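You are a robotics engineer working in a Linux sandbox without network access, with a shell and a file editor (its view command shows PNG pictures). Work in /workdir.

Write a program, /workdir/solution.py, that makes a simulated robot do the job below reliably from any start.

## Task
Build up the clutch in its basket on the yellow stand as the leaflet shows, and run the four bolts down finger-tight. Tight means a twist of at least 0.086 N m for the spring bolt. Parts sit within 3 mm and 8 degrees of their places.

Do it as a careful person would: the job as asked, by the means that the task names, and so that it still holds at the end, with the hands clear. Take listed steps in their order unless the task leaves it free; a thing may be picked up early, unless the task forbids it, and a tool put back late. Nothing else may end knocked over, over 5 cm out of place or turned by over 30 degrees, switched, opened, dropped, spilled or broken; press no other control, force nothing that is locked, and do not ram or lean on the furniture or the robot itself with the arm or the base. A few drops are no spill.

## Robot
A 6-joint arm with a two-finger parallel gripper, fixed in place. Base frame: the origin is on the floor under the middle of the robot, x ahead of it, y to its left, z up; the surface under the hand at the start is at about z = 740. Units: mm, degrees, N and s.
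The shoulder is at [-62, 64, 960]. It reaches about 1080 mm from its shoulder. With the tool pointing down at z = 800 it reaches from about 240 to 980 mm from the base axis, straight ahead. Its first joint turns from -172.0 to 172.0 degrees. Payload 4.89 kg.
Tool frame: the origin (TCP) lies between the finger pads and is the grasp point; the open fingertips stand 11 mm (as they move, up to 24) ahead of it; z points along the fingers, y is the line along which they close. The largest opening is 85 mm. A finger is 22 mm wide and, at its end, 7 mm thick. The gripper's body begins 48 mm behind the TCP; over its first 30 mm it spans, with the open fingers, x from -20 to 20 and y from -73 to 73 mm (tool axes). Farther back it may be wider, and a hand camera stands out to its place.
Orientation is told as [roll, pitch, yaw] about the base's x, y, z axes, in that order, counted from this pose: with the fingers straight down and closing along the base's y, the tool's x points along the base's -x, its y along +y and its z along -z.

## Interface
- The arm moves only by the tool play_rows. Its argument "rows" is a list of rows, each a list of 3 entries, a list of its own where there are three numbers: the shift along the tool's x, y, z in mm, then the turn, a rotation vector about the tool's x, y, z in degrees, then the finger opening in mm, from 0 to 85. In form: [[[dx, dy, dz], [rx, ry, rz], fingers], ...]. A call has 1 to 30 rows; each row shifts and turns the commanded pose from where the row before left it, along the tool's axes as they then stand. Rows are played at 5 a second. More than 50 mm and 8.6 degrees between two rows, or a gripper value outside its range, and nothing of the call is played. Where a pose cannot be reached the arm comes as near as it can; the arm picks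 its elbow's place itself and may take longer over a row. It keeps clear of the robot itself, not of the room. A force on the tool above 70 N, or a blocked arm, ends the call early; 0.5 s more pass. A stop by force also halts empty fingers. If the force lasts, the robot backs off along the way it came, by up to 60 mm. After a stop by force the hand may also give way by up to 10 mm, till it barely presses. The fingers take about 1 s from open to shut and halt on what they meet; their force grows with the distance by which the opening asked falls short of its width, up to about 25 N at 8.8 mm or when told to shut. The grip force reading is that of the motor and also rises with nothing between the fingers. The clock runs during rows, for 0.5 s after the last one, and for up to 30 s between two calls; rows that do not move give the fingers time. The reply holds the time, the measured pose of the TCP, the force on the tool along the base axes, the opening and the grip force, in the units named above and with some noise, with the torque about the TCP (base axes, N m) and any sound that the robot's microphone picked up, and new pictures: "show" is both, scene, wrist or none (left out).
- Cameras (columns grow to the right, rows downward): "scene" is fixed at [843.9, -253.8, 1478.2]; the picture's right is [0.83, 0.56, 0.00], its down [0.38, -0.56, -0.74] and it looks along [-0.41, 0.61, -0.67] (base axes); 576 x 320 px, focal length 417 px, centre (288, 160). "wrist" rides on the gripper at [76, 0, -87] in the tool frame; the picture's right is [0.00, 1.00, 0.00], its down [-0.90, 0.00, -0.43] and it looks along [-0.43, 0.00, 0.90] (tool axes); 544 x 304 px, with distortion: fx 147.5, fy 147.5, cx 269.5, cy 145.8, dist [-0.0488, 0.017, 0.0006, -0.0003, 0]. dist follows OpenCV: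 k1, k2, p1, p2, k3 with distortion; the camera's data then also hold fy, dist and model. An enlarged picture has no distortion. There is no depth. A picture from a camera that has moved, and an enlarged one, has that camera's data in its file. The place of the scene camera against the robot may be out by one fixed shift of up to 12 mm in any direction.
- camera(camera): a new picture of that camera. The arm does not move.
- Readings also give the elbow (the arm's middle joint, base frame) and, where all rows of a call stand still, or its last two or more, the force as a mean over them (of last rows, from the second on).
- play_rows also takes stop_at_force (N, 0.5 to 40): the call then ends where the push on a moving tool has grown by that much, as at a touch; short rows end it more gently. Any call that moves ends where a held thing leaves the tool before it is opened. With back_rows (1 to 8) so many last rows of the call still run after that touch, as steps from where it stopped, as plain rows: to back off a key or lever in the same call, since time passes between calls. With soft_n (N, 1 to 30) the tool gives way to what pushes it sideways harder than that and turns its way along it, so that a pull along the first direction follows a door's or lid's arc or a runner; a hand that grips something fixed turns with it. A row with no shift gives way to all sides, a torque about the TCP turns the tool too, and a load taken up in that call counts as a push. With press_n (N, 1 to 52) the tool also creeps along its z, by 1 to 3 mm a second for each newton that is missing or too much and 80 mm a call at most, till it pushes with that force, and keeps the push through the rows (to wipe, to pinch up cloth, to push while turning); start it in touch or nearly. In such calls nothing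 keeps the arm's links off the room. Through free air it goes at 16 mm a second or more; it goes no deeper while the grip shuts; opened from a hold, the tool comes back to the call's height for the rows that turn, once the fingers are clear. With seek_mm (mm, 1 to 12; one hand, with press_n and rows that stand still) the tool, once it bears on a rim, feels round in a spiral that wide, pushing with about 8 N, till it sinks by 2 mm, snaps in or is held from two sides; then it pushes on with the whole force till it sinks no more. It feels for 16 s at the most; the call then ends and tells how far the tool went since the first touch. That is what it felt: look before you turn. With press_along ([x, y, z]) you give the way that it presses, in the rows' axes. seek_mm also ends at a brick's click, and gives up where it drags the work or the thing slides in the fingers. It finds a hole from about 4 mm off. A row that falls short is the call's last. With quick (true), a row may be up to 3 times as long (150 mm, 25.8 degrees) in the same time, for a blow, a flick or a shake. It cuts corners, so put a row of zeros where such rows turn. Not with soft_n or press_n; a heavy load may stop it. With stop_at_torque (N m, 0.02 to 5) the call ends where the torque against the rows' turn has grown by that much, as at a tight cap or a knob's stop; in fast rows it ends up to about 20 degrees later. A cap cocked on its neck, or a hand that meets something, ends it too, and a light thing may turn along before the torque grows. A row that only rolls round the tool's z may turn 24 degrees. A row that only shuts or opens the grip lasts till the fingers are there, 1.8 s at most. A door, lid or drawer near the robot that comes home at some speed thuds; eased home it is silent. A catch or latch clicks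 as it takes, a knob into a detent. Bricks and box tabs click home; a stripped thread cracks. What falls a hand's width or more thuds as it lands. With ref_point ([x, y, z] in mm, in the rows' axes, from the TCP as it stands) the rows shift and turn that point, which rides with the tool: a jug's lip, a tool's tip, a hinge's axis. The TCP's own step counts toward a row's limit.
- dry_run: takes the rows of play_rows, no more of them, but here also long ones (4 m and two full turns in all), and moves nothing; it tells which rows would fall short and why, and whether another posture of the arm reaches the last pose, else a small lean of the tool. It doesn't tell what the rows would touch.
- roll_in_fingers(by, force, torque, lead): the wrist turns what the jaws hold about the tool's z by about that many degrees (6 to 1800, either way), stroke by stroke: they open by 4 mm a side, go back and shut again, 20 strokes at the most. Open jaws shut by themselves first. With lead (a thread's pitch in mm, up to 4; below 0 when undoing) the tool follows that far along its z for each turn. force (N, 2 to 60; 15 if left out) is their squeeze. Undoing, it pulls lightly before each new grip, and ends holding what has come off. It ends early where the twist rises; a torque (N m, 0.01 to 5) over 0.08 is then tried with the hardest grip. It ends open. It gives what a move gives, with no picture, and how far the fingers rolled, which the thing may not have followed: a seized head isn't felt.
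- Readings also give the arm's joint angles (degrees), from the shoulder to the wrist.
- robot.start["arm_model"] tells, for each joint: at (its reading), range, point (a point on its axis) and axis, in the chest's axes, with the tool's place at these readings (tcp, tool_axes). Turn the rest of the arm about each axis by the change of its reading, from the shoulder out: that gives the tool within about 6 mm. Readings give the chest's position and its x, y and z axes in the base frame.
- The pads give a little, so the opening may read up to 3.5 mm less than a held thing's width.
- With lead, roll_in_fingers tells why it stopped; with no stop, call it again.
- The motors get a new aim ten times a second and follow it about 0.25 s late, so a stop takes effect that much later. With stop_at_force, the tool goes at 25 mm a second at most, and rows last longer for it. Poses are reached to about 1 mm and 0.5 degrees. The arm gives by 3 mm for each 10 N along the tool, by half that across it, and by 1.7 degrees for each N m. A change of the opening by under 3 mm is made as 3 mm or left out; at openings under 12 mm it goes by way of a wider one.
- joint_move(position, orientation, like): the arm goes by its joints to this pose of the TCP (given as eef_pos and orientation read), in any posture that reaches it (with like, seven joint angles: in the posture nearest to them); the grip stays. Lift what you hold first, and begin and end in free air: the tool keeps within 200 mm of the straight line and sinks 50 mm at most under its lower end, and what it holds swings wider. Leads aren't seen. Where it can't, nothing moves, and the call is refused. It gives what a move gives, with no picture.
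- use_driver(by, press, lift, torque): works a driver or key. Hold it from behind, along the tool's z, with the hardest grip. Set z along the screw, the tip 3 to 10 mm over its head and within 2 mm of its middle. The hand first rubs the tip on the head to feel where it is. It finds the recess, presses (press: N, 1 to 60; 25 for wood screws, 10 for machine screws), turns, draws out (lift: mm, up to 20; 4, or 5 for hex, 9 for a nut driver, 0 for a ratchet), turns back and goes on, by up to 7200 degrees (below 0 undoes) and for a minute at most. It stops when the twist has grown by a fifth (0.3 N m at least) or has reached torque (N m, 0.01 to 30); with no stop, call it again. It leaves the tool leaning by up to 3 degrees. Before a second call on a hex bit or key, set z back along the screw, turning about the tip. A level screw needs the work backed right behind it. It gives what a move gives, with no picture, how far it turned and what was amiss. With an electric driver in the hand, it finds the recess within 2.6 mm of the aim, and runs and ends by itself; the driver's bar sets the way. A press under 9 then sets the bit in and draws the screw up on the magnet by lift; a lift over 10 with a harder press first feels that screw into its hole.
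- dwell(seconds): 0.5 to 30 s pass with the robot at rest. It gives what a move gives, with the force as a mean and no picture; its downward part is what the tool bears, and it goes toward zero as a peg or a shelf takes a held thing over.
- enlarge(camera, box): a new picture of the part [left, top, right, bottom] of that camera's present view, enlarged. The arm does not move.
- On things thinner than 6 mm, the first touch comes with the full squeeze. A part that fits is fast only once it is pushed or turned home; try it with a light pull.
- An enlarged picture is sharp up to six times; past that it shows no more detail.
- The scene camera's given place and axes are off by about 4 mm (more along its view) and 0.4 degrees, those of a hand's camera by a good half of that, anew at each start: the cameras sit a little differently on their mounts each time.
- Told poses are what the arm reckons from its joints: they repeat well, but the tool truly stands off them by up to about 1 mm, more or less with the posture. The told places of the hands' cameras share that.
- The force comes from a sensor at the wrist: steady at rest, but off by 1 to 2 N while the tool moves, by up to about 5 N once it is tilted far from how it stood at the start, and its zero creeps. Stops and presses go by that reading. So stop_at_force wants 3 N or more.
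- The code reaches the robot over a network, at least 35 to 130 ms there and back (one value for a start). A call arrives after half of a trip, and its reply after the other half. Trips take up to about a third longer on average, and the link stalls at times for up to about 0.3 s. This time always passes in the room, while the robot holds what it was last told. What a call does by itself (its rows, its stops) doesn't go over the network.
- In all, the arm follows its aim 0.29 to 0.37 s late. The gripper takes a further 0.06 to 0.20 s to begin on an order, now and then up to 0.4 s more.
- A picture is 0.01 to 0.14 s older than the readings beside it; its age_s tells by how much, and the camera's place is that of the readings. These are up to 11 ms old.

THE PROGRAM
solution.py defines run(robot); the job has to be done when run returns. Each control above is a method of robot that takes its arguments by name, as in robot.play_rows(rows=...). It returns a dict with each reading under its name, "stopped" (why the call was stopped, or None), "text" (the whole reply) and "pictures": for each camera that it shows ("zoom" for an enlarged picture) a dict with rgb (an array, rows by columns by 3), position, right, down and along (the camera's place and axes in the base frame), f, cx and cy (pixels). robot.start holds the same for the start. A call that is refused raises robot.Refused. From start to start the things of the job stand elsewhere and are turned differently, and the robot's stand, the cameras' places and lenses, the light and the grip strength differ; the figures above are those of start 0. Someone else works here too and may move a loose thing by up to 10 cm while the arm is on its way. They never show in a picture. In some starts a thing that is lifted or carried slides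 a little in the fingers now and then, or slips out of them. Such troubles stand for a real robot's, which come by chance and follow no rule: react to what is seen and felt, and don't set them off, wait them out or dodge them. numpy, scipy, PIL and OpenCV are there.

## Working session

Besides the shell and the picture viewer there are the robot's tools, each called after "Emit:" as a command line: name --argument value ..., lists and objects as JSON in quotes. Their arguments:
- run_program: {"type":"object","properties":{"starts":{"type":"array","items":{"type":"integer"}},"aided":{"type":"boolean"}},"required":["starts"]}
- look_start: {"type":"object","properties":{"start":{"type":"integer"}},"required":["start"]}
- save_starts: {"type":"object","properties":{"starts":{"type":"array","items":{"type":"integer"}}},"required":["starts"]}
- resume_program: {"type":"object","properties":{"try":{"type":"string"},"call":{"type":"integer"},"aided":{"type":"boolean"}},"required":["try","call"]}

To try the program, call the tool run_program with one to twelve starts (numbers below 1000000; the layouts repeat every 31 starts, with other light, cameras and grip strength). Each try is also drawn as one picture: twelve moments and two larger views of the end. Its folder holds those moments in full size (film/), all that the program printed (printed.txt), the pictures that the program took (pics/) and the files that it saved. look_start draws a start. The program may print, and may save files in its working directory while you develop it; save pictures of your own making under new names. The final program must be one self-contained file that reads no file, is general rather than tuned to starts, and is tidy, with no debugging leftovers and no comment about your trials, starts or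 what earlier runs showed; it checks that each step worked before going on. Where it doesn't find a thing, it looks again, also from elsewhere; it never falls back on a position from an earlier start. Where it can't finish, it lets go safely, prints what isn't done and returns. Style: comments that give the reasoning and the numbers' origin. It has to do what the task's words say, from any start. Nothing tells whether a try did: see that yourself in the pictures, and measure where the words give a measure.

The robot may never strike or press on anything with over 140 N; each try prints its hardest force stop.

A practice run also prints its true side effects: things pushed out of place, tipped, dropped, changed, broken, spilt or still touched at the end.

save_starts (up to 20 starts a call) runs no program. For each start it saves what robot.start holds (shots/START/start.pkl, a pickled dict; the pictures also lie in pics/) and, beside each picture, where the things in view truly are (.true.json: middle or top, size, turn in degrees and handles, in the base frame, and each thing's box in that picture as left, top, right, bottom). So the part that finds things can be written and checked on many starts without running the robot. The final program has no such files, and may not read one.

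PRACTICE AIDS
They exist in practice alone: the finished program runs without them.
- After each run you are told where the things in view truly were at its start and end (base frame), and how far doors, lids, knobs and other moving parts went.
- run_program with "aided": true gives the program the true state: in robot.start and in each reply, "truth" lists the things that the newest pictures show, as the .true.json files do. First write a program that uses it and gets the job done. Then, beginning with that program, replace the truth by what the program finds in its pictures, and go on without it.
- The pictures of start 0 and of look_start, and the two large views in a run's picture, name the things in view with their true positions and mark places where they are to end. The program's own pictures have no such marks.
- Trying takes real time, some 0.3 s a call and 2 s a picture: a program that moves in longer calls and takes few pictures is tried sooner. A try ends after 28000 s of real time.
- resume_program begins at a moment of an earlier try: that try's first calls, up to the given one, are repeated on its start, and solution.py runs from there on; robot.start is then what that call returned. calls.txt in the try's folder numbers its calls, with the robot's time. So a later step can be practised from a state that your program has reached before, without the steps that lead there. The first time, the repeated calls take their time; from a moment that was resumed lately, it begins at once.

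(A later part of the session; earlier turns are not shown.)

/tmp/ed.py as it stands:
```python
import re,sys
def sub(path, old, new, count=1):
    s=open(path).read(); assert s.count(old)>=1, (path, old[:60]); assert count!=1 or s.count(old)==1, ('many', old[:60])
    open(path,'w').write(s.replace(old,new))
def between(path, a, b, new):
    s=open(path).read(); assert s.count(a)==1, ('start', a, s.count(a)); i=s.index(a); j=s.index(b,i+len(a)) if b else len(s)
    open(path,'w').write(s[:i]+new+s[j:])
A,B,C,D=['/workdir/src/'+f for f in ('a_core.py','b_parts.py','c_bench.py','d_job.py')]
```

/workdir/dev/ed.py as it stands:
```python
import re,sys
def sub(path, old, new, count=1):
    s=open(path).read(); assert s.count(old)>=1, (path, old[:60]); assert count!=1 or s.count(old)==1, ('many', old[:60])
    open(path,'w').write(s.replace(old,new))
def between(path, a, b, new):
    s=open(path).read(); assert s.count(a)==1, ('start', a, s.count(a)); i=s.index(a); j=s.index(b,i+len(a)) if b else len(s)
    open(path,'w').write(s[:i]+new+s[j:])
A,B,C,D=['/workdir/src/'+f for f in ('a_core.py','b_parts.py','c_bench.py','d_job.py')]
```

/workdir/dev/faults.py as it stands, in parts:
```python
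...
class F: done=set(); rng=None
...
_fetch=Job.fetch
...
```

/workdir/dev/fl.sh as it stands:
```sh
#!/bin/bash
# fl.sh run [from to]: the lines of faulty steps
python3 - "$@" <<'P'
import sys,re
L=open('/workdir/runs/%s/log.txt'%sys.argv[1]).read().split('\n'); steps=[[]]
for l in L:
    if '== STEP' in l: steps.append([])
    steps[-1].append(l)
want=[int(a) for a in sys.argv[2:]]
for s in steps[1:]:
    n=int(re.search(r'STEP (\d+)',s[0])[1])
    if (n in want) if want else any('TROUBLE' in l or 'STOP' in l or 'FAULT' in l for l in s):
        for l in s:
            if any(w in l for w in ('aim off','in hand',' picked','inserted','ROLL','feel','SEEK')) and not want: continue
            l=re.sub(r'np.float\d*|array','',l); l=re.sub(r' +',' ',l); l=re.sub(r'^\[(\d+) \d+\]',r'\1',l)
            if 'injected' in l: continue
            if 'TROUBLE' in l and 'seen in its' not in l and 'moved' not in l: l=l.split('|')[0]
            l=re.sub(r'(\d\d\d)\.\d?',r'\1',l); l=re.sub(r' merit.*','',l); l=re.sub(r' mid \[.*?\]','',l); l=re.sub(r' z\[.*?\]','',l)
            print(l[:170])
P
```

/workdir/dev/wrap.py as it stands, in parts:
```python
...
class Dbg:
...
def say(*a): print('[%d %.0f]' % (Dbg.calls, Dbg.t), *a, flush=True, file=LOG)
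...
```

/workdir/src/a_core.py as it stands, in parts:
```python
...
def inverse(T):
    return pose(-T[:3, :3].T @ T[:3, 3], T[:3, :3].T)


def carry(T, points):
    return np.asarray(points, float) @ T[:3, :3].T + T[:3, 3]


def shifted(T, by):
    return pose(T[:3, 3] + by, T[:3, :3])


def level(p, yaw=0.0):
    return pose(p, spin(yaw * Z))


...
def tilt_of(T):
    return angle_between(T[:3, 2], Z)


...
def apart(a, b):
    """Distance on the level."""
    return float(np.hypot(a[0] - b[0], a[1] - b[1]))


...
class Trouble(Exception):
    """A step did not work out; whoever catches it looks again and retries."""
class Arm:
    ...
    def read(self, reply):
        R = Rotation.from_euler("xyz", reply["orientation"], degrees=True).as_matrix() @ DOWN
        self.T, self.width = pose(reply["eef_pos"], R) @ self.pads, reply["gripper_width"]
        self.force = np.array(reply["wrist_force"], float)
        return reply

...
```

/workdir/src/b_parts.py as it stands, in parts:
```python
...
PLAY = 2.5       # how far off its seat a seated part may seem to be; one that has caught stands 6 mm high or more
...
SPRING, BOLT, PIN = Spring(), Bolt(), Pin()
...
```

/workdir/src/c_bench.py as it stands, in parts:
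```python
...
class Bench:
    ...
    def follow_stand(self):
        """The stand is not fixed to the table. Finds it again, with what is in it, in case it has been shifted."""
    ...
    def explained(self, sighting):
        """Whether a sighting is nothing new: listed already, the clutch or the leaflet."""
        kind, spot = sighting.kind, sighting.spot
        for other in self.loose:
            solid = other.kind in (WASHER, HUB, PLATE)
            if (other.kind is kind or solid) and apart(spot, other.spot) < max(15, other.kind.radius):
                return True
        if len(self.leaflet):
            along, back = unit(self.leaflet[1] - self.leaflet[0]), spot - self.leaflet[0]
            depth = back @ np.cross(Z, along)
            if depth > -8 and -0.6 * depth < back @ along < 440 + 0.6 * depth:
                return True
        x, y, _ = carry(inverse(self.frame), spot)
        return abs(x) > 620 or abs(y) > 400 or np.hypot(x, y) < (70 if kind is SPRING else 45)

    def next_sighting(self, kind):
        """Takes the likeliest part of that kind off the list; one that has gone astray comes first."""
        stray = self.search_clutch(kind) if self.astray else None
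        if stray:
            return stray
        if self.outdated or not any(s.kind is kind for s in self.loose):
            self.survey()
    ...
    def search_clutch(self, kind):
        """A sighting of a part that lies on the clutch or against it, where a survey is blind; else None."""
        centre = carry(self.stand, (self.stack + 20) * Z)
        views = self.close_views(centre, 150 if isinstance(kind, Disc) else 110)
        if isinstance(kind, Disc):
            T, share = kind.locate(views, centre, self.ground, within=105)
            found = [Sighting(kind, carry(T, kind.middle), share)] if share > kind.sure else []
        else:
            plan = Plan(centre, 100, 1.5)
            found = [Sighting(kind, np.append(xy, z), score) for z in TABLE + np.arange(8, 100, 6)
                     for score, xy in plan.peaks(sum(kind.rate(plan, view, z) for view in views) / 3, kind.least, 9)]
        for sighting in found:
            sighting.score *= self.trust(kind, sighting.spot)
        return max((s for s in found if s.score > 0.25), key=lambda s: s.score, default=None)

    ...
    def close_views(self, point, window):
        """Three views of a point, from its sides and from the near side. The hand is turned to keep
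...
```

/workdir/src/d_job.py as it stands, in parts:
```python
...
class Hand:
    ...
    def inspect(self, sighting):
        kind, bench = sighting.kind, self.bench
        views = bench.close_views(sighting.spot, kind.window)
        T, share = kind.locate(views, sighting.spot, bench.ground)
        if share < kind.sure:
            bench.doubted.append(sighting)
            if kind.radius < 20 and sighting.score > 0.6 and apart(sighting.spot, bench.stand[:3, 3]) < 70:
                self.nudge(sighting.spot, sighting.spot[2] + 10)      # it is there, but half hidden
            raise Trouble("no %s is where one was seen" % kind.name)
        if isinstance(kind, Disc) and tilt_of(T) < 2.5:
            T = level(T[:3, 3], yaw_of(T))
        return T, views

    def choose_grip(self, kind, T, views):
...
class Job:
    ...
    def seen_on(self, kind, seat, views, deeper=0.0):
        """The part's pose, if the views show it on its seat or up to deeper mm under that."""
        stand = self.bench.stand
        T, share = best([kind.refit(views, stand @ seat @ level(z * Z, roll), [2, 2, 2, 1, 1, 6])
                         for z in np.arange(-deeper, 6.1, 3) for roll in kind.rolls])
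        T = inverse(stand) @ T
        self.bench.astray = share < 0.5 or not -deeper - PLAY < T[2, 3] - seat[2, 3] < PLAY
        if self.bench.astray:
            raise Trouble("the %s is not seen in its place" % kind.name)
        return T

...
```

```bash
cd /workdir; grep -n "confirmed spring" runs/02[2-8]_*/log.txt | awk -F'off \\[' '{split($2,a," "); if ((a[1]*a[1]+a[2]*a[2])>9) print}' | cut -c1-220; cat src/a_core.py
```

```text
runs/028_start11/log.txt:154:[538 1168]  confirmed spring [393.9 481.1 794.2] y-131.5 t0.1 1.00 off [-0.4  4.8  1.2] TRUE [512.0, 514.0, 748.0] y-176.0 t90 z[740.0, 757.0]
"""Builds up the clutch on the yellow stand in the leaflet's order: thrust washer, hub, three friction
plates with two steel plates between them, pressure plate, four springs, four bolts, lifter pin.

Everything is found with the hand camera, whose mount is first calibrated on the stand. Each part is
spotted in a survey of the bench, placed by fitting its edges in three close views, and gripped where
a box model of the hand has room. Over the clutch one picture shows both the held part and its seat;
the part is then lowered by feel, and looked at on its seat before the next one is fetched. A step that
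goes wrong raises Trouble, and is begun again from a fresh look.

Units are mm, degrees and N. Poses are 4 x 4 matrices in the base frame unless said otherwise.
"""
from functools import cached_property, partial
from itertools import product

import cv2
import numpy as np
from scipy.optimize import least_squares
from scipy.spatial import ConvexHull, cKDTree
from scipy.spatial.transform import Rotation

X, Y, Z = np.eye(3)


# ---------------------------------------------------------------- poses

def unit(v):
    return v / (np.linalg.norm(v, axis=-1, keepdims=True) + 1e-12)


def spin(vector):
    """The rotation matrix of a rotation vector in degrees."""
    return Rotation.from_rotvec(vector, degrees=True).as_matrix()


def spin_of(R):
    return Rotation.from_matrix(R).as_rotvec(degrees=True)


def pose(p=(0, 0, 0), R=np.eye(3)):
    T = np.eye(4)
    T[:3, :3], T[:3, 3] = R, p
    return T


def inverse(T):
    return pose(-T[:3, :3].T @ T[:3, 3], T[:3, :3].T)


def carry(T, points):
    return np.asarray(points, float) @ T[:3, :3].T + T[:3, 3]


def shifted(T, by):
    return pose(T[:3, 3] + by, T[:3, :3])


def level(p, yaw=0.0):
    return pose(p, spin(yaw * Z))


def heading(yaw):
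    return np.array([np.cos(np.radians(yaw)), np.sin(np.radians(yaw)), 0.0])


def bearing(v):
    return float(np.degrees(np.arctan2(v[1], v[0])))


def wrap(angle, period=360.0):
    return (angle + period / 2) % period - period / 2


def angle_between(a, b):
    return float(np.degrees(np.arctan2(np.linalg.norm(np.cross(a, b)), np.dot(a, b))))


def swing(a, b):
    """The shortest rotation that takes direction a to direction b."""
    axis = np.cross(a, b)
    return spin(unit(axis if np.linalg.norm(axis) > 1e-9 else X) * angle_between(a, b))


def tilt_of(T):
    return angle_between(T[:3, 2], Z)


def yaw_of(T):
    return bearing(swing(T[:3, 2], Z) @ T[:3, 0])


def apart(a, b):
    """Distance on the level."""
    return float(np.hypot(a[0] - b[0], a[1] - b[1]))


DOWN = np.diag([-1.0, 1.0, -1.0])      # the tool's axes at orientation [0, 0, 0]


def pointing(yaw, lean=0.0):
    """Tool axes with the camera looking along yaw; lean swings the fingertips that way."""
    return spin(yaw * Z) @ DOWN @ spin(-lean * Y)


# ---------------------------------------------------------------- the arm

# Lengths between the joints, read off arm_model.
UPPER_ARM, FOREARM, WRIST_ASIDE, WRIST_LENGTH, TOOL_LENGTH = 425.0, 392.0, 133.5, 100.0, 242.0


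def tip_reach(opening):
    """How far the fingertips stand ahead of the TCP. They ride on 57 mm links, which
    gives the stated 11 mm when open and 24 mm when shut."""
    return 24.3 - 57.15 + np.sqrt(57.15 ** 2 - (opening / 2 - 5.2) ** 2)


class Trouble(Exception):
    """A step did not work out; whoever catches it looks again and retries."""


class Arm:
    """T is the tool's measured pose, aim the commanded one, from which rows count. Both are
    taken midway between the pads, which stand at pads in the told tool frame."""

    def __init__(self, robot):
        self.robot, self.pads = robot, np.eye(4)
        self.shoulder = np.add(robot.start["chest position"], robot.start["arm_model"]["point"][0])
        self.read(robot.start)
        self.aim, self.opening = self.T, min(85.0, self.width)

    def read(self, reply):
        R = Rotation.from_euler("xyz", reply["orientation"], degrees=True).as_matrix() @ DOWN
        self.T, self.width = pose(reply["eef_pos"], R) @ self.pads, reply["gripper_width"]
        self.force = np.array(reply["wrist_force"], float)
        return reply

    @property
    def p(self):
        return self.T[:3, 3].copy()

    @property
    def empty(self):
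        """Whether the fingers have come to the opening asked for."""
        return self.width < self.opening + 1.5

    def play(self, path, rest=1, **options):
        """Goes through the poses of path and rests for some rows. Returns why it stopped, or None."""
        path = list(path) + [path[-1] if path else self.aim] * rest
        for i in range(0, len(path), 30):
            poses = [self.aim] + path[i:i + 30]
            steps = [self.pads @ inverse(a) @ b @ inverse(self.pads) for a, b in zip(poses, poses[1:])]
            reply = self.read(self.robot.play_rows(
                rows=[[s[:3, 3].tolist(), spin_of(s[:3, :3]).tolist(), float(self.opening)] for s in steps],
                **options))
            short = any(name.startswith("out of reach") for name in reply)
            self.aim = self.T if short or reply["stopped"] else poses[-1]
            if "left the tool" in (reply["stopped"] or ""):
                raise Trouble("the part slipped out of the fingers")
            if reply["stopped"]:
                return reply["stopped"]
            if short:
                raise Trouble("a pose was out of reach")
        return None

    def leg(self, a, b, step):
        """Poses from a (left out) to b, eased at both ends. The turn about the vertical
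        goes the way round that the last joint's range of +-175 degrees allows."""
        def parts(T):
            lean = swing(-Z, T[:3, 2])
            azimuth = self.azimuth(T[:3, 3])
            yaw = azimuth + wrap(bearing(-(lean.T @ T[:3, 0])) - azimuth)
            return spin_of(lean), yaw
        (lean_a, yaw_a), (lean_b, yaw_b) = parts(a), parts(b)
        shift = b[:3, 3] - a[:3, 3]
        turn = np.hypot(np.linalg.norm(lean_b - lean_a), yaw_b - yaw_a)
        count = max(1, int(np.ceil(max(np.linalg.norm(shift) / step, turn / 7.6))))
        weights = np.array([0.3, 0.7] + [1.0] * (count - 2) + [0.7, 0.3] if count > 1 else [1.0])
        return [pose(a[:3, 3] + t * shift,
                     spin(lean_a + t * (lean_b - lean_a)) @ pointing(yaw_a + t * (yaw_b - yaw_a)))
                for t in np.cumsum(weights) / weights.sum()]

    def azimuth(self, p):
        """The first joint's angle for a wrist over p."""
        v = np.asarray(p, float) - self.shoulder
        return bearing(v) - np.degrees(np.arcsin(min(1.0, WRIST_ASIDE / np.hypot(v[0], v[1]))))

    def wrist(self, T):
        """Points along the wrist's housings with the tool at T and, if the arm can't do that pose,
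        the way toward one that it can do (else None)."""
        centre = T[:3, 3] - TOOL_LENGTH * T[:3, 2]
        azimuth = self.azimuth(centre)
        side = heading(azimuth + 90)
        knuckle = centre - WRIST_LENGTH * unit(np.cross(T[:3, 2], side))
        forearm = knuckle - WRIST_ASIDE * side
        span = np.linalg.norm(forearm - self.shoulder)
        cosine = np.clip((UPPER_ARM ** 2 + span ** 2 - FOREARM ** 2) / (2 * UPPER_ARM * span), -1, 1)
        forward = 90 - np.degrees(np.arccos(cosine) + np.arctan2(forearm[2] - self.shoulder[2],
                                                                 (forearm - self.shoulder) @ heading(azimuth)))
        points = np.array([centre, (centre + knuckle) / 2, knuckle, (knuckle + forearm) / 2, forearm])
        outward = unit((T[:3, 3] - self.shoulder) * [1, 1, 0])
        # The robot keeps off its own body. By dry_run that stops the first joint at 123 degrees, leaves
        # a span of 168 mm at least, and lets the upper arm lean back by 16 degrees, less past 68.
        if azimuth > 119:
            return points, np.cross(outward, Z)
        if (span < 172 or forward < -14.5 + 0.34 * max(0.0, azimuth - 68)
                or min(apart(centre, self.shoulder), apart(T[:3, 3], self.shoulder)) < 238):
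            return points, outward
        return points, -outward if span > UPPER_ARM + FOREARM - 6 else None

    def reaches(self, T):
        return self.wrist(T)[1] is None

    def within_reach(self, T):
        """T, moved on the level as far as the arm needs."""
        for _ in range(200):
            way = self.wrist(T)[1]
            if way is None:
                break
            T = shifted(T, 3 * way)
        return T

    def move(self, *goals, step=35.0):
        """Moves through free air, skirting what the arm can't reach, and comes to rest."""
        path = []
        for start, goal in zip((self.aim,) + goals, goals):
            for T in map(self.within_reach, self.leg(start, goal, step)):
                last = path[-1] if path else self.aim
                count = int(np.linalg.norm(T[:3, 3] - last[:3, 3]) / 45) + 1
                path += [shifted(T, (last - T)[:3, 3] * i / count) for i in reversed(range(count))]
        why = self.play(path, rest=2)
        if why:
            raise Trouble("a move was cut short: " + why)

    def rise(self, by, step=7.0):
        self.move(shifted(self.aim, by * Z), step=step)

    def move_exactly(self, goal):
        """The joints' play leaves about 0.4 mm, at times 1 mm. They ignore very small steps,
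        so a correction goes by way of a point 3 mm higher."""
        self.move(goal, step=8)
        for _ in range(2):
            if apart(goal[:3, 3], self.p) > 0.45:
                aim = shifted(self.aim, (goal[:3, 3] - self.p) * [0.7, 0.7, 0])
                self.play([shifted(aim, 3 * Z), aim])

    def feel(self, by, gently=0.0, force=4.0):
        """Moves by that vector unless it touches something; tells whether it did. It goes at 17 mm/s,
        but at 5 mm/s over the last millimetres that are to be done gently, where a touch is expected."""
        length = np.linalg.norm(by)
        left = np.r_[np.arange(length, gently, -3.4), np.arange(min(gently, length), 0, -1.0), 0][1:]
        return bool(self.play([shifted(self.aim, unit(by) * (length - d)) for d in left], stop_at_force=force))

    def seek(self, width):
        """Presses down lightly and feels round in a spiral that wide, till what is held sinks in."""
        self.play([], rest=2, press_n=8, seek_mm=width, press_along=(-self.T[2, :3]).tolist())
        self.aim = self.T

    def fingers(self, opening):
        self.opening = float(np.clip(opening, 0, 85))
        self.play([])
        return self.width


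# ---------------------------------------------------------------- cameras

CAMERA_AT = np.array([76.0, 0.0, -87.0])      # the hand camera in the tool frame
CAMERA_AXES = np.array([[0, 1, 0], [-0.9029, 0, -0.4299], [-0.4299, 0, 0.9029]])


def camera_pose(picture):
    u, _, vt = np.linalg.svd(np.array([picture["right"], picture["down"], picture["along"]]).T)
    return pose(picture["position"], u @ vt)


def ramp(x, low, high):
    return np.clip((x - low) / (high - low), 0, 1)


def materials(rgb, white):
    """How much each pixel looks like each material, from 0 to 1.

    Shade leaves a = log(G/R) and b = log(B/G) alone. Against the basket's grey floor
    (a, b) is about: wood (-0.16, -0.27), table (0.22, 0.14), pressure plate (0.33, 0.39),
    friction lining (-0.39, -0.29), stand (-0.17, -0.8), bolts (-0.25, -1.1), springs (-1.2, 0).
    The ramps lie halfway between these.
    """
    logs = np.log((rgb + 3) / white)
    a, b = logs[..., 1] - logs[..., 0], logs[..., 2] - logs[..., 1]
    red = ramp(-a, 0.55, 0.85)
    glare = 0.3 * ramp(rgb[..., 1], 205, 250)      # clipping turns a highlight on brass pale
    sheen = 0.7 * np.clip(a + 0.1, 0, 0.2)         # brass that mirrors the table turns olive
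    gold = ramp(glare + sheen - b, 0.5, 0.72) * (1 - red)
    grey = ramp(np.hypot(a - 0.01, 0.6 * (b - 0.06)), 0.16, 0.1)
    light = rgb.mean(2) / np.percentile(rgb.mean(2), 75)
    return {"red": red, "gold": gold, "grey": grey,
            "dark": np.maximum(grey * ramp(light, 1.05, 0.8), ramp(light, 0.48, 0.36) * (1 - gold) * (1 - red)),
            "wood": ramp(-a, 0.02, 0.08) * ramp(-b, 0.08, 0.18) * (1 - gold) * (1 - red),
            "lining": ramp(-a, 0.24, 0.32) * (1 - red) * (1 - gold),
            "blue": ramp(b, 0.22, 0.3) * ramp(a, 0.12, 0.22)}


class View:
    """An undistorted picture. mount = [shift, turn] in the camera's own axes mends its told pose."""

    def __init__(self, picture, mount=np.zeros(6), white=np.ones(3), hand=None, opening=85.0):
        self.rgb = picture["rgb"]
        self.smooth = cv2.GaussianBlur(self.rgb.astype(np.float32), (0, 0), 0.8)
        self.hue = materials(self.smooth, white.astype(np.float32))
        self.f, self.centre = picture["f"], np.array([picture["cx"], picture["cy"]])
        self.told = camera_pose(picture)
        self.hand, self.opening = hand, opening
        self.mend(mount)

    def mend(self, mount):
        self.eye = carry(self.told, mount[:3])
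        self.axes = spin(mount[3:]) @ self.told[:3, :3].T

    def scale(self, point):
        """Pixels to the millimetre at that point."""
        return self.f / ((np.asarray(point, float) - self.eye) @ self.axes[2])

    def project(self, points):
        q = (np.asarray(points, float) - self.eye) @ self.axes.T
        return q[..., :2] / np.maximum(q[..., 2:], 1.0) * self.f + self.centre

    def ray(self, pixels):
        q = (np.asarray(pixels, float) - self.centre) / self.f
        return unit(np.concatenate([q, np.ones(q.shape[:-1] + (1,))], -1) @ self.axes)

    def at_height(self, pixels, z):
        d = self.ray(pixels)
        return self.eye + d * (z - self.eye[2]) / d[..., 2:]

    def sees(self, points, margin=3):
        """Which points lie in the picture and not behind a finger or the gripper's body."""
        uv = self.project(points)
        height, width = self.rgb.shape[:2]
        seen = ((uv >= margin) & (uv < [width - 1 - margin, height - 1 - margin])).all(-1)
        if self.hand is not None:
            back = inverse(self.hand)
            eye = carry(back, self.eye)
            ray = carry(back, points) - eye
            ray[np.abs(ray) < 1e-9] = 1e-9
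            for low, high in hand_boxes(self.opening):
                a, b = (low - 0.3 - eye) / ray, (high + 0.3 - eye) / ray
                enter, leave = np.minimum(a, b).max(-1), np.maximum(a, b).min(-1)
                seen &= ~((enter < leave) & (enter > 0) & (enter < 1))
        return seen

    def cover(self, points):
        """1 for the pixels within the points' outline, else 0."""
        hull = cv2.convexHull(np.int32(np.clip(self.project(points), -9999, 9999).round()))
        return cv2.fillConvexPoly(np.zeros(self.rgb.shape[:2], np.float32), hull, 1.0)

    @cached_property
    def clear(self):
        """1 for the pixels that look past the hand, else 0."""
        clear = np.pad(np.ones(np.subtract(self.rgb.shape[:2], 6), np.float32), 3)
        for low, high in () if self.hand is None else hand_boxes(self.opening):
            clear *= 1 - self.cover(carry(self.hand, corners_of(low - 0.3, high + 0.3)))
        return clear

    def sample(self, image, pixels):
        pixels = np.asarray(pixels, np.float32)
        return cv2.remap(image, pixels[..., 0], pixels[..., 1], cv2.INTER_LINEAR,
                         borderMode=cv2.BORDER_REPLICATE)


def hand_boxes(opening):
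    """Pads, finger backs, links and body as boxes (low, high) in the tool frame."""
    gap, tip = opening / 2, tip_reach(opening)
    boxes = [([-38, -38, -100], [38, 38, -48])]
    for side in (1, -1):
        for half, inner, outer, rear, front in ((11, gap, gap + 7, tip - 38, tip),
                                                (8, gap + 7, gap + 12, tip - 38, tip - 10),
                                                (8, gap + 7, gap + 18, tip - 38, tip - 16),
                                                (20, min(gap, 10), gap + 22, -60, tip - 38),
                                                (14, gap + 22, max(gap + 31, 62), -70, tip - 50)):
            y = sorted((side * inner, side * outer))
            boxes.append(([-half, y[0], rear], [half, y[1], front]))
    return np.array(boxes, float)


def corners_of(low, high):
    return np.where([[i & 1, i & 2, i & 4] for i in range(8)], high, low)


class Eyes:
    def __init__(self, arm):
        self.arm = arm
        self.mount, self.white = np.zeros(6), np.ones(3)
        self.told = arm.robot.start["pictures"]["wrist"]
        # The arm may still creep after a move's reply, so a picture's own camera pose says
        # best where the hand was. The start, where all is at rest, ties the two together.
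        self.hand_from_camera = inverse(camera_pose(self.told)) @ arm.T

    def look(self, point, radius):
        """An enlarged hand-camera picture that holds a ball of that radius about point."""
        told = self.told
        height, width = told["rgb"].shape[:2]
        q = CAMERA_AXES @ (carry(inverse(self.arm.T), point) - CAMERA_AT) - self.mount[:3]
        middle = q[:2] / q[2] * told["f"] + [told["cx"], told["cy"]]
        half = radius * told["f"] * np.linalg.norm(q) / q[2] ** 2
        half = float(np.clip(half, height / 12, height / 2))      # six times is the most that is sharp
        middle = np.clip(middle, half, [width - half, height - half])
        reply = self.arm.robot.enlarge(camera="wrist", box=[*(middle - half).tolist(), *(middle + half).tolist()])
        picture = reply["pictures"]["zoom"]
        self.arm.T = camera_pose(picture) @ self.hand_from_camera @ self.arm.pads
        return View(picture, self.mount, self.white, self.arm.T, self.arm.width)

    def find_pads(self, view):
        """The pads stand up to 1.5 mm to one side of the told TCP; a view of the fingertips shows how far."""
        hand, view.hand = view.hand, None
        gap, tip, edges = view.opening / 2, tip_reach(view.opening), []
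        for side in (-1, 1):      # a fingertip's flank that faces the camera, within its chamfers
            inner, outer = ([9.2, side * (gap + y), tip] for y in (1.95, 7.1))
            edges += [line(inner, outer, 5), line(inner - 9 * Z, inner, 8), line(outer - 9 * Z, outer, 8)]
        T, share = best([fit([view], np.vstack(edges), hand @ pose(y * Y), [1, 1, 0.01, 0.01, 0.01, 0.01],
                             (1.2, 0.8, 0.5), about=tip * Z, close=0.15) for y in (-1, 0, 1)])
        if share > 0.4:
            step = pose((inverse(hand) @ T)[1, 3] * Y)
            self.arm.pads, self.arm.T, self.arm.aim = (T @ step for T in (self.arm.pads, self.arm.T, self.arm.aim))


# ---------------------------------------------------------------- fitting edge models
# A model is an array of rows [point, tangent], in the part's own frame.

def arc(radius, z, count=48, centre=(0, 0), span=(0, 360)):
    a = np.radians(span[0] + (np.arange(count) + 0.5) / count * (span[1] - span[0]))
    return np.c_[centre[0] + radius * np.cos(a), centre[1] + radius * np.sin(a), np.full(count, z),
                 -np.sin(a), np.cos(a), np.zeros(count)]


def line(a, b, count=4):
    a, b = np.array(a, float), np.array(b, float)
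    t = (np.arange(count)[:, None] + 0.5) / count
    return np.c_[a + (b - a) * t, np.tile(unit(b - a), (count, 1))]


def placed(T, edges):
    return np.c_[carry(T, edges[:, :3]), edges[:, 3:] @ T[:3, :3].T]


def repeated(times, *edges, first=0.0):
    return np.vstack([placed(level((0, 0, 0), first + 360 * i / times), np.vstack(edges)) for i in range(times)])


def find_edges(view, edges, reach, mask=None):
    """The likeliest edge within reach (pixels) of each edge point: its pixel, its normal and
    whether there is one. An edge is any step in colour or, given a mask, the way out of that."""
    uv = view.project(edges[:, :3])
    along = unit(view.project(edges[:, :3] + 0.01 * edges[:, 3:]) - uv)
    normal = np.c_[along[:, 1], -along[:, 0]]
    offsets = np.arange(-np.ceil(reach) - 1, np.ceil(reach) + 1.01, 0.5)
    track = uv[:, None] + offsets[:, None] * normal[:, None]
    values = sum(view.sample(view.smooth if mask is None else mask, track + side * along[:, None])
                 for side in (-1.5, 0, 1.5)) / 3
    step = values[:, :-2] - values[:, 2:]
    step = np.linalg.norm(step, axis=2) if mask is None else np.maximum(30 * step, 0)
    offsets, inner = offsets[1:-1], step[:, 1:-1]
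    peak = (inner >= step[:, :-2]) & (inner > step[:, 2:]) & (inner > 3.0)      # 3 levels: above the grain
    merit = np.where(peak, np.sqrt(inner) * np.exp(-0.5 * (offsets[1:-1] / (0.6 * reach)) ** 2), 0)
    i, k = np.arange(len(uv)), merit.argmax(1) + 1
    bend = step[i, k - 1] - 2 * step[i, k] + step[i, k + 1] - 1e-9
    found = offsets[k] + np.clip(0.25 * (step[i, k - 1] - step[i, k + 1]) / bend, -0.5, 0.5)
    return uv + found[:, None] * normal, normal, merit.max(1) > 0


def fit(views, model, T, spread, reaches=(3.0, 1.5, 0.8, 0.5), masks=None, about=(0, 0, 0), close=0.35):
    """Refines pose T so that the model (an array, or a function of view and pose) lies on the edges.

    spread: how far T is trusted, [mm along x, y, z, degrees about x, y, z] at the model's point about.
    reaches: how far edges are sought in each round, in mm.
    Returns the pose and the share of the visible edge points that have an edge within close (mm).
    """
    first, weight, share = T, 1 / np.array(spread, float), 0.0
    for reach in reaches:
        matches, visible = [], 0
        for view, mask in zip(views, masks or [None] * len(views)):
            edges = model(view, T) if callable(model) else model
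            edges = edges[view.sees(carry(T, edges[:, :3]))]
            if len(edges) < 4:
                continue
            scale = view.scale(carry(T, about))
            pixels = max(2.0, reach * scale)
            target, normal, found = find_edges(view, placed(T, edges), pixels, mask)
            matches.append((view, edges[found, :3], target[found], normal[found], max(0.5, pixels / 5), scale))
            visible += len(edges)
        if not matches:
            return T, 0.0
        for _ in range(6):
            middle = carry(T, about)
            H = np.diag(weight ** 2)
            g = -H @ np.r_[middle - carry(first, about), spin_of(T[:3, :3] @ first[:3, :3].T)]
            share = 0.0
            for view, points, target, normal, noise, scale in matches:
                world = carry(T, points)
                q = (world - view.eye) @ view.axes.T
                miss = ((target - q[:, :2] / q[:, 2:] * view.f - view.centre) * normal).sum(1)
                slope = (np.c_[normal, -(normal * q[:, :2]).sum(1) / q[:, 2]] * view.f / q[:, 2:]) @ view.axes
                J = np.c_[slope, np.radians(np.cross(world - middle, slope))]
                # Cauchy weights; neighbouring points err alike, so each counts as a tenth.
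                w = 0.1 / (noise ** 2 + miss ** 2)
                H, g = H + (J.T * w) @ J, g + (J.T * w) @ miss
                share += (np.abs(miss) < max(1.0, close * scale)).sum() / visible
            step = np.linalg.solve(H, g)
            T = pose(middle + step[:3], spin(step[3:])) @ shifted(T, -middle)
    return T, share


def best(fits):
    return max(fits, key=lambda fit: fit[1])


def distinct(fits, count):
    """The best poses of [(pose, merit)], leaving out those within 2 mm and 2 degrees of a better one."""
    chosen = []
    for T, _ in sorted(fits, key=lambda fit: -fit[1]):
        if len(chosen) < count and all(np.linalg.norm((T - other)[:3, 3]) > 2
                                       or np.linalg.norm(spin_of(T[:3, :3] @ other[:3, :3].T)) > 2 for other in chosen):
            chosen.append(T)
    return chosen


# ---------------------------------------------------------------- pictures seen from straight above

class Plan:
    """A square grid, onto which pictures are laid. It is level unless given another axis."""

    def __init__(self, centre, half, cell, axis=Z):
        ticks = np.arange(-half, half + cell / 2, cell)
        self.cell, self.xy = cell, np.dstack(np.meshgrid(ticks, ticks)) + centre[:2]
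        self.tipped = pose(centre, swing(Z, axis)) @ pose(-centre)
        self.blind = np.zeros(self.xy.shape[:2], bool)      # cells to be taken as unseen

    def points(self, z):
        return carry(self.tipped, np.dstack([self.xy, np.full(self.xy.shape[:2], z)]))

    def offsets(self, radius):
        """The x and y of a kernel's cells."""
        ticks = np.arange(-int(radius / self.cell), int(radius / self.cell) + 1) * self.cell
        return np.meshgrid(ticks, ticks)

    def warp(self, view, z, image, border=cv2.BORDER_REPLICATE):
        """An image of that view, laid on the grid at height z."""
        lens = np.array([[view.f, 0, view.centre[0]], [0, view.f, view.centre[1]], [0, 0, 1]])
        corner = carry(self.tipped, [*self.xy[0, 0], z])
        H = lens @ view.axes @ np.c_[self.cell * self.tipped[:3, :2], corner - view.eye]
        laid = cv2.warpPerspective(image, H, self.xy.shape[:2], None, cv2.INTER_LINEAR | cv2.WARP_INVERSE_MAP, border)
        cells = np.arange(len(laid))
        laid[np.add.outer(H[2, 1] * cells, H[2, 0] * cells) + H[2, 2] < 1] = 0      # behind the camera
        return laid

    def lay(self, views, z, layer):
        """layer(view) at height z, each cell from the nearest view, and which cells were seen."""
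        laid, seen = zip(*[(self.warp(view, z, layer(view)), self.warp(view, z, view.clear, cv2.BORDER_CONSTANT) > 0.99)
                           for view in views])
        if len(views) > 1:
            nearest = np.argmin([np.where(s, np.linalg.norm(self.points(z) - view.eye, axis=2), np.inf)
                                 for view, s in zip(views, seen)], axis=0)
            laid = [np.choose(nearest, laid)]
        return laid[0], np.float32(np.any(seen, axis=0) & ~self.blind)

    def mean(self, image, seen, kernel, least=0.7):
        """The kernel's weighted mean about every cell; it fades where under least of it was seen."""
        kernel = (kernel / np.abs(kernel).sum()).astype(np.float32)
        total, share = (cv2.filter2D(a.astype(np.float32), -1, k, borderType=cv2.BORDER_CONSTANT)
                        for a, k in ((image * seen, kernel), (seen, np.abs(kernel))))
        return total / np.maximum(share, least)

    def band(self, inner, outer):
        r = np.hypot(*self.offsets(outer))
        return (r >= inner) & (r <= outer)

    def circles(self, rgb, seen, radii):
        """About every cell, how well the picture's edges run along circles of these radii (up to 1)."""
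        logs = np.log(rgb + 10)
        gx, gy = (cv2.Sobel(logs, cv2.CV_32F, *order, scale=1 / 8) for order in ((1, 0), (0, 1)))
        cos, sin, size = (cv2.GaussianBlur(t.sum(2), (0, 0), 0.8)
                          for t in (gx ** 2 - gy ** 2, 2 * gx * gy, gx ** 2 + gy ** 2))
        size += 0.03 ** 2                                   # the wood's grain stays under 3 % a cell
        x, y = self.offsets(max(radii) + 2 * self.cell)
        ring = sum(np.exp(-((np.hypot(x, y) - r) / self.cell) ** 2) for r in radii)
        twice = 2 * np.arctan2(y, x)
        return np.pi / 4 * (self.mean(cos / size, seen, ring * np.cos(twice))
                            + self.mean(sin / size, seen, ring * np.sin(twice)))

    def peaks(self, score, least, spacing):
        """[(score, xy)] of the local maxima, best first."""
        side = 2 * int(spacing / self.cell) + 1
        cells = np.argwhere((score >= least) & (score >= cv2.dilate(score, np.ones((side, side)))))
        return sorted(((float(score[i, j]), self.xy[i, j]) for i, j in cells), key=lambda peak: -peak[0])
```

```bash
cd /workdir; dev/fl.sh 028_start11 11 12 13 14 | cut -c1-170 | head -70; grep -n "TRUE" dev/wrap.py | head; sed -n 150,156p runs/028_start11/log.txt | cut -c1-200
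```

```text
421 == STEP 11 fit a spring cpu 248
427 locate spring [731 278] -> [738 267 749 ] y-7.3 t90.5 0.99 TRUE [734, 277, 748] y-154 t90
427 grip yaw -64 lean 30 w17.6 seat False
435 picked w16.4
436 FAULT way spring 13 of 30 [495 330 826]
447 searched clutch spring (([509, 516, 748]), 0.98) TRUE [512, 514, 748] y-176 t90
453 locate spring [509 516] -> [498 516 748] y-6.0 t89.7 0.96 TRUE [512, 514, 748] y-176 t90
453 grip yaw -4 lean -50 w17.6 seat False
461 picked w16.4
464 feel True went 4.5 of 9.0 [-0.3 1.4 -0.8]
466 set down [596 489 759] lean 40
478 survey spri(440,609 0.92) spri(597,489 0.84) spri(513,294 0.81) spri(609,283 0.80) bolt(683,366 0.88) bolt(635,368 0.75) bolt(525,331 0.49) bolt(729,261 0.45) lift(83
484 locate spring [440 610] -> [441 613 740] y2.7 t0.4 1.00 TRUE [442, 612, 752] y-13.0 t0
484 grip yaw 45 lean -0 w17.6 seat True
492 picked w17.7
494 in hand moved [0.54 0.05 0.4 ] [ 0.3 -0.7 0.6] share 1.00 at [429 487 850] TRUE [512, 514, 748] y-176 t90
494 aim off [ 0.2 0.23 -0. ] share 0.79
498 feel True went 29.8 of 33.8 [ 0.2 -0.2 0.7]
498 inserted left 0.0
504 confirmed spring [430 487 793] y140 t0.0 1.00 off [0.1 1.1 0.7] TRUE [512, 514, 748] y-176 t90
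504 == STEP 12 fit a spring cpu 256
510 locate spring [597 489] -> [597 490 749] y-9.7 t0.3 1.00 TRUE [512, 514, 748] y-176 t90
510 grip yaw 30 lean -0 w17.6 seat True
518 picked w17.7
518 FAULT stand [-1. -7. 0.] -3.6
520 in hand moved [-0.1 -0.22 0.33] [ 0.3 -0.3 0.5] share 0.94 at [393 476 850] TRUE [512, 514, 748] y-176 t90
520 aim off [0.27 0.1 0. ] share 0.35
523 feel True went 8.3 of 34.2 [-0.5 -0.3 0.9]
524 SEEK None [392, 477, 851] [-0.8, -3.6, 9.4] | the tool went since the first touch: [-1.4, 1.8, -1.4]
527 in hand moved [-0.04 0.17 -0.44] [-0.2 1.2 -0. ] share 1.00 at [393 476 847] TRUE [512, 514, 748] y-176 t90
527 aim off [ 0.41 -0.15 0. ] share 0.46
531 feel True went 5.4 of 30.9 [-0.6 -1.3 0.8]
532 SEEK stopped in row 2: it sank and bears again, or is held from two sides; the commanded pose is now the measured one [394, 480, 829] [-0.6, -0.7, 0.5] | the tool wen
532 inserted left -1.0
538 confirmed spring [393 481 794] y-131 t0.1 1.00 off [-0.4 4.8 1.2] TRUE [512, 514, 748] y-176 t90
538 == STEP 13 fit a spring cpu 259
544 locate spring [514 295] -> [512 298 740] y-0.6 t0.4 1.00 TRUE [499, 313, 809] y-81.0 t111
544 grip yaw 30 lean -0 w17.6 seat True
550 picked w17.9
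551 FAULT way spring 7 of 14 [454 368 849]
562 searched clutch spring (([474, 362, 796]), 0.33) TRUE [395, 480, 805] y-176 t180
568 locate spring [474 362] -> [480 361 824] y-9.3 t167 0.14 TRUE [501, 322, 748] y99.0 t90
568 TROUBLE no spring is where one was seen 
574 FOLLOWED stand [414 465 740 ] y6.1 t0.0
580 searched clutch spring (([467, 376, 808]), 0.33) TRUE [395, 480, 805] y-176 t180
586 locate spring [467 376] -> [479 364 815] y9.3 t24.0 0.22 TRUE [501, 322, 748] y99.0 t90
586 TROUBLE no spring is where one was seen 
594 searched clutch spring (([460, 386, 820]), 0.32) TRUE [395, 480, 805] y-176 t180
600 locate spring [460 386] -> [468 386 825] y0.8 t15.0 0.05 TRUE [501, 322, 748] y99.0 t90
600 TROUBLE no spring is where one was seen 
608 searched clutch spring (([454, 397, 832]), 0.31) TRUE [395, 480, 805] y-176 t180
614 locate spring [454 397] -> [464 387 860] y1.1 t163 0.04 TRUE [501, 322, 748] y99.0 t90
614 TROUBLE no spring is where one was seen 
620 FOLLOWED stand [414 465 740 ] y6.1 t0.0
626 searched clutch spring None TRUE [395, 480, 805] y-176 t180
638 survey spri(502,323 0.95) spri(610,284 0.64) bolt(634,368 0.86) bolt(529,326 0.79) bolt(681,363 0.63) bolt(726,254 0.47) lift(838,421 0.80) leaflet
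644 locate spring [503 323] -> [512 325 748] y-9.3 t88.5 0.98 TRUE [501, 322, 748] y99.0 t90
644 grip yaw 9 lean 30 w17.6 seat False
652 picked w16.9
655 feel True went 2.5 of 9.0 [-1.6 -2.7 2.5]
657 set down [236 425 761] lean -59
663 locate spring [236 425] -> [236 426 748] y-4.4 t0.4 1.00 TRUE [237, 425, 761] y-165 t0
663 grip yaw 45 lean -0 w17.6 seat True
671 picked w17.7
673 in hand moved [ 0.81 -0.21 0.13] [0.5 0.1 0.7] share 0.86 at [399 444 851] TRUE [400, 443, 852] y-159 t1
673 aim off [-0.41 -0.4 -0. ] share 0.81
676 feel True went 9.4 of 33.8 [-0.8 -0.4 0.4]
677 SEEK stopped in row 2: it sank and bears again, or is held from two sides; the commanded pose is now the measured one [397, 441, 829] [-0.2, 0.7, 0.0] | the tool went
677 inserted left -1.6
683 confirmed spring [398 445 794] y-39.3 t0.0 1.00 off [-0.6 -0. 1.6] TRUE [399, 444, 805] y-172 t0
35:    return 'TRUE %s y%s t%s z%s' % (t['centre'], t['yaw'], t['tilt'], t['foot_top_z'])
[527 1141]   aim off [ 0.41 -0.15  0.  ] share 0.46
[531 1147]    feel True went 5.4 of 30.9 [-0.6 -1.3  0.8]
[532 1158] SEEK stopped in row 2: it sank and bears again, or is held from two sides; the commanded pose is now the measured one [394.4, 480.3, 829.9] [-0.6, -0.7, 0.5] | the tool went since the first
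[532 1158]  inserted left -1.0
[538 1168]  confirmed spring [393.9 481.1 794.2] y-131.5 t0.1 1.00 off [-0.4  4.8  1.2] TRUE [512.0, 514.0, 748.0] y-176.0 t90 z[740.0, 757.0]
[538 1168] == STEP 13 fit a spring cpu 259
[544 1178]  locate spring [514. 295.] -> [512.7 298.2 740.6] y-0.6 t0.4 mid [512.7 298.1 752.6] 1.00 TRUE [499.0, 313.0, 809.0] y-81.0 t111 z[794.0, 824.0]
```

```bash
cd /workdir; cp -r src dev/src_bak6; python3 - <<'E'
exec(open('/workdir/dev/ed.py').read())
sub(D,'''            raise Trouble("no %s is where one was seen" % kind.name)
        if isinstance(kind, Disc) and tilt_of(T) < 2.5:''','''            raise Trouble("no %s is where one was seen" % kind.name)
        if bench.is_fitted(kind, T):
            bench.doubted.append(sighting)
            raise Trouble("the %s that was seen is fitted already" % kind.name)
        if isinstance(kind, Disc) and tilt_of(T) < 2.5:''')
sub(D,'''        self.bench.astray = share < 0.5 or not -deeper - PLAY < T[2, 3] - seat[2, 3] < PLAY
''','''        off = (T - seat)[:3, 3]
        self.bench.astray = share < 0.5 or np.hypot(*off[:2]) > 8 or not -deeper - PLAY < off[2] < PLAY
''')
sub(C,'''        x, y, _ = carry(inverse(self.frame), spot)
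        return abs(x) > 620 or abs(y) > 400 or np.hypot(x, y) < (70 if kind is SPRING else 45)
''','''        x, y, _ = carry(inverse(self.frame), spot)
        return abs(x) > 620 or abs(y) > 400 or apart(spot, self.stand[:3, 3]) < (70 if kind is SPRING else 45)

    def is_fitted(self, kind, T):
        """Whether a small part at T is one that has been fitted: no other has room that near to it."""
        middle = carry(inverse(self.stand) @ T, kind.middle)
        return isinstance(kind, Turned) and any(
            other is kind and np.linalg.norm(carry(seat, kind.middle) - middle) < 8 for other, seat in self.fitted)
''')
sub(C,'''        centre = carry(self.stand, (self.stack + 20) * Z)
        views = self.close_views(centre, 150''','''        if kind in (SPRING, BOLT):      # only their places on the stand tell those fitted from the one sought
            self.follow_stand()
        centre = carry(self.stand, (self.stack + 20) * Z)
        views = self.close_views(centre, 150''')
E
grep -n "follow_stand\|is_fitted" src/*.py dev/wrap.py; awk 'length>120' src/*.py; cat dev/mid.py; sed -n 585,600p runs/028_start15/calls.txt | cut -c1-120; cat dev/build.py
```

```text
src/c_bench.py:192:    def follow_stand(self):
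src/c_bench.py:367:    def is_fitted(self, kind, T):
src/c_bench.py:391:            self.follow_stand()
src/d_job.py:58:        if bench.is_fitted(kind, T):
src/d_job.py:266:            bench.follow_stand()
src/d_job.py:506:                    self.bench.follow_stand()
dev/wrap.py:60:wrapm(Bench, 'follow_stand', lambda s, r: say(' FOLLOWED stand', show(s.stand)))
_run=Job.run
def jrun(self):
    a=self.arm; a.read(a.robot.start); a.aim=a.T; a.opening=a.width; self.searches=0; self.hand.rested=[]; self.bench.astray=self.bench.outdated=True
    _run(self)
Job.run=jrun
TRIES=9
585 1221.7 s play_rows
586 1221.8 s enlarge
587 1223.7 s play_rows
588 1225.0 s play_rows
589 1226.4 s play_rows
590 1228.7 s play_rows
591 1230.0 s play_rows
592 1232.4 s play_rows
593 1234.9 s play_rows
594 1236.2 s play_rows
595 1237.7 s play_rows
596 1239.0 s play_rows
597 1240.3 s play_rows
598 1242.6 s play_rows
599 1244.6 s play_rows
600 1244.7 s enlarge
#!/usr/bin/env python3
# build.py [final] | [last=N] [resume=run:step] [extra=file]
import sys,glob,pickle,base64,zlib
a=dict(x.split('=') if '=' in x else (x,1) for x in sys.argv[1:])
s=''.join(open(f).read() for f in sorted(glob.glob('/workdir/src/*.py')))
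if 'final' not in a:
    s+=open('/workdir/dev/wrap.py').read(); R=None
    if 'resume' in a:
        run,step=a['resume'].split(':'); d=sorted(glob.glob('/workdir/runs/%s*'%run))[-1]
        b=pickle.load(open(d+'/log.pkl','rb'))['states'][int(step)]
        R=(int(step),base64.b64encode(zlib.compress(b)).decode()); print(d,'call',pickle.loads(b)['calls'])
    s+='LAST=%s\nRESUME=%r\n'%(a.get('last',99),R)
    if 'extra' in a: s+=open(a['extra']).read()
open('/workdir/solution.py','w').write(s); compile(s,'s','exec'); print(len(s))
```

```bash
cd /workdir; echo "SALT=2; EVERY=2; WAY=True; SHIFT=(3,7,12,17); STEPS=tuple(range(2,20)); TRIES=12" > /tmp/f.py; head -3 /tmp/fx.py | cut -c1-150; grep -n "FAULT" runs/028_start15/log.txt | cut -c1-90 | head -20; grep -n "seed" dev/wrap.py | cut -c1-200
```

```text
SALT=2; EVERY=2; WAY=True; SHIFT=(3,7,12,17); STEPS=tuple(range(2,20)); TRIES=12
# ---- fault injection (development only)
FAULTS=globals().get('FAULTS', {})
10:[46 92] FAULT way thrust washer 3 of 18 [101. 387. 812.]
25:[103 200] FAULT stand [-4.  8.  0.] -4.8
46:[172 361] FAULT way friction plate 12 of 18 [311. 451. 848.]
77:[293 643] FAULT way friction plate 13 of 24 [198. 387. 826.]
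93:[352 775] FAULT stand [-1.  5.  0.] 2.0
104:[385 842] FAULT way friction plate 17 of 23 [306. 453. 847.]
157:[592 1232] FAULT stand [16. -1.  0.] 3.0
158:[593 1235] FAULT way spring 7 of 23 [513. 320. 830.]
190:[706 1442] FAULT way spring 9 of 12 [405. 396. 877.]
229:[841 1862] FAULT way bolt 5 of 18 [722. 260. 820.]
259:[945 2212] FAULT stand [ 5. 11.  0.] -4.1
291:[1069 2610] FAULT way bolt 3 of 18 [826. 293. 818.]
97:    robot=Spy(robot); Dbg.seed=int(abs(robot.start['eef_pos'][0])*10)
```

```bash
cd /workdir; cat /tmp/f.py dev/faults.py > /tmp/fx.py; cat >> /tmp/fx.py <<'E'
def plan():
    if F.rng is None:
        class R:
            def uniform(s,a,b): return 0.31
        F.rng=R()
    i=Dbg.step
    if i in F.done or i!=12: return False
    F.done.add(i); return True
_fetch2=Job.fetch
def fetch2(self, kind, seat):
    if Dbg.step==12 and ('s',12) not in F.done:
        F.done.add(('s',12)); r=_fetch(self, kind, seat)
        self.bench.stand=shifted(self.bench.stand,np.array([16.,-1,0]))@level((0,0,0),3.0); say('FAULT stand'); return r
    return _fetch(self, kind, seat)
Job.fetch=fetch2
E
python3 dev/build.py last=14 resume=028_start15:12 extra=/tmp/fx.py
```

```text
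/workdir/runs/028_start15 call 578
619066
```

Emit:
resume_program --try "028_start15" --call 578 --aided true

```text
start 15: the program ran to its end; ended at 1440 s after 132 calls; force stops 0; side effects: none; picture: runs/029_start15/film.png
truly, at the start (base frame, mm): clutch basket middle [379.0, 412.0, 766.0], turned 2.0 degrees; thrust washer middle [94.0, 385.0, 758.0], turned 3.0 degrees; clutch hub middle [200.0, 304.0, 772.0], turned -111.0 degrees; friction plate middle [23.0, 306.0, 758.0], turned 3.0 degrees; steel plate middle [707.0, 315.0, 758.0], turned 0.0 degrees; friction plate middle [15.0, 456.0, 758.0], turned 3.0 degrees; steel plate middle [707.0, 465.0, 758.0], turned 0.0 degrees; friction plate middle [165.0, 464.0, 758.0], turned 3.0 degrees; pressure plate middle [557.0, 465.0, 760.0], turned 0.0 degrees; lifter pin middle [786.0, 444.0, 751.0], turned -105.0 degrees; clutch spring middle [613.0, 384.0, 761.0], turned -32.0 degrees; clutch spring middle [503.0, 250.0, 761.0], turned -173.0 degrees; clutch spring middle [493.0, 294.0, 761.0], turned 57.0 degrees; clutch spring middle [556.0, 283.0, 761.0], turned -49.0 degrees; spring bolt middle [605.0, 315.0, 764.0], turned 0.0 degrees; spring bolt middle [749.0, 237.0, 751.0], turned -90.0 degrees
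truly, at the end (base frame, mm): clutch basket middle [379.0, 412.0, 766.0], turned 2.0 degrees; clutch hub middle [379.0, 412.0, 791.0], turned -87.0 degrees; friction plate middle [379.0, 412.0, 778.0], turned -88.0 degrees; friction plate middle [379.0, 413.0, 783.0], turned -87.0 degrees; friction plate middle [379.0, 413.0, 773.0], turned -178.0 degrees; pressure plate middle [380.0, 412.0, 796.0], turned 3.0 degrees; lifter pin middle [786.0, 444.0, 751.0], turned -105.0 degrees; clutch spring middle [362.0, 393.0, 805.0], turned 4.0 degrees; clutch spring middle [503.0, 250.0, 761.0], turned -173.0 degrees; clutch spring middle [397.0, 431.0, 805.0], turned 58.0 degrees; clutch spring middle [359.0, 430.0, 805.0], turned -163.0 degrees; spring bolt middle [605.0, 315.0, 764.0], turned 0.0 degrees; spring bolt middle [749.0, 237.0, 751.0], turned -88.0 degrees; spring bolt middle [424.0, 255.0, 750.0], turned 96.0 degrees; spring bolt middle [840.0, 307.0, 750.0], turned -175.0 degrees; leaflet middle [337.0, 675.0, 873.0], turned 4.0 degrees
```

```bash
cd /workdir; dev/fl.sh 029_start15 | cut -c1-170 | head -50
```

```text
578 == STEP 12 fit a spring cpu 1
584 locate spring [555 284] -> [555 284 748] y-4.3 t0.1 0.96 TRUE [556, 283, 761] y-49.0 t0
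584 grip yaw 90 lean -0 w17.6 seat True
592 FAULT stand
593 FAULT way spring 7 of 23 [513 318 830]
602 FOLLOWED stand [379 412 739] y2.4 t0.0
608 searched clutch spring (([476, 365, 820]), 0.32) TRUE [397, 431, 805] y58.0 t0
614 locate spring [476 365] -> [492 368 849] y-4.2 t159 0.06 TRUE [533, 403, 761] y-42.0 t0
614 TROUBLE no spring is where one was seen 
620 FOLLOWED stand [379 412 739] y2.4 t0.0
624 FOLLOWED stand [379 412 739] y2.4 t0.0
630 searched clutch spring None TRUE [397, 431, 805] y58.0 t0
642 survey spri(523,321 0.97) spri(530,406 0.88) spri(503,251 0.85) bolt(604,315 0.98) bolt(743,238 0.66) bolt(424,255 0.60) bolt(836,304 0.54) lift(786,445 0.79) leaflet
648 locate spring [523 321] -> [516 317 756] y14.0 t90.3 0.93 TRUE [527, 321, 757] y-67.0 t90
648 grip yaw 23 lean 30 w17.6 seat False
661 set down [545 477 760 ] lean -60
667 locate spring [545 477] -> [545 477 748] y-1.0 t0.2 1.00 TRUE [546, 476, 761] y-90.0 t180
667 grip yaw 30 lean -0 w17.6 seat True
687 confirmed spring [358 430 794] y-132 t0.1 1.00 off [-0.7 0.3 1.6] TRUE [359, 430, 805] y-163 t180
```

```bash
cd /workdir; python3 dev/build.py final; python3 -m pyflakes solution.py 2>&1 | head; grep -n "print(\|open(\|truth" solution.py
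```

```text
107008
python3.13: No module named pyflakes
2020:                    print("Trying again: %s." % trouble)
2034:                print("Stopped: %s. Not done: %s." % (trouble, ", ".join(name for name, _ in steps[i:])))
```

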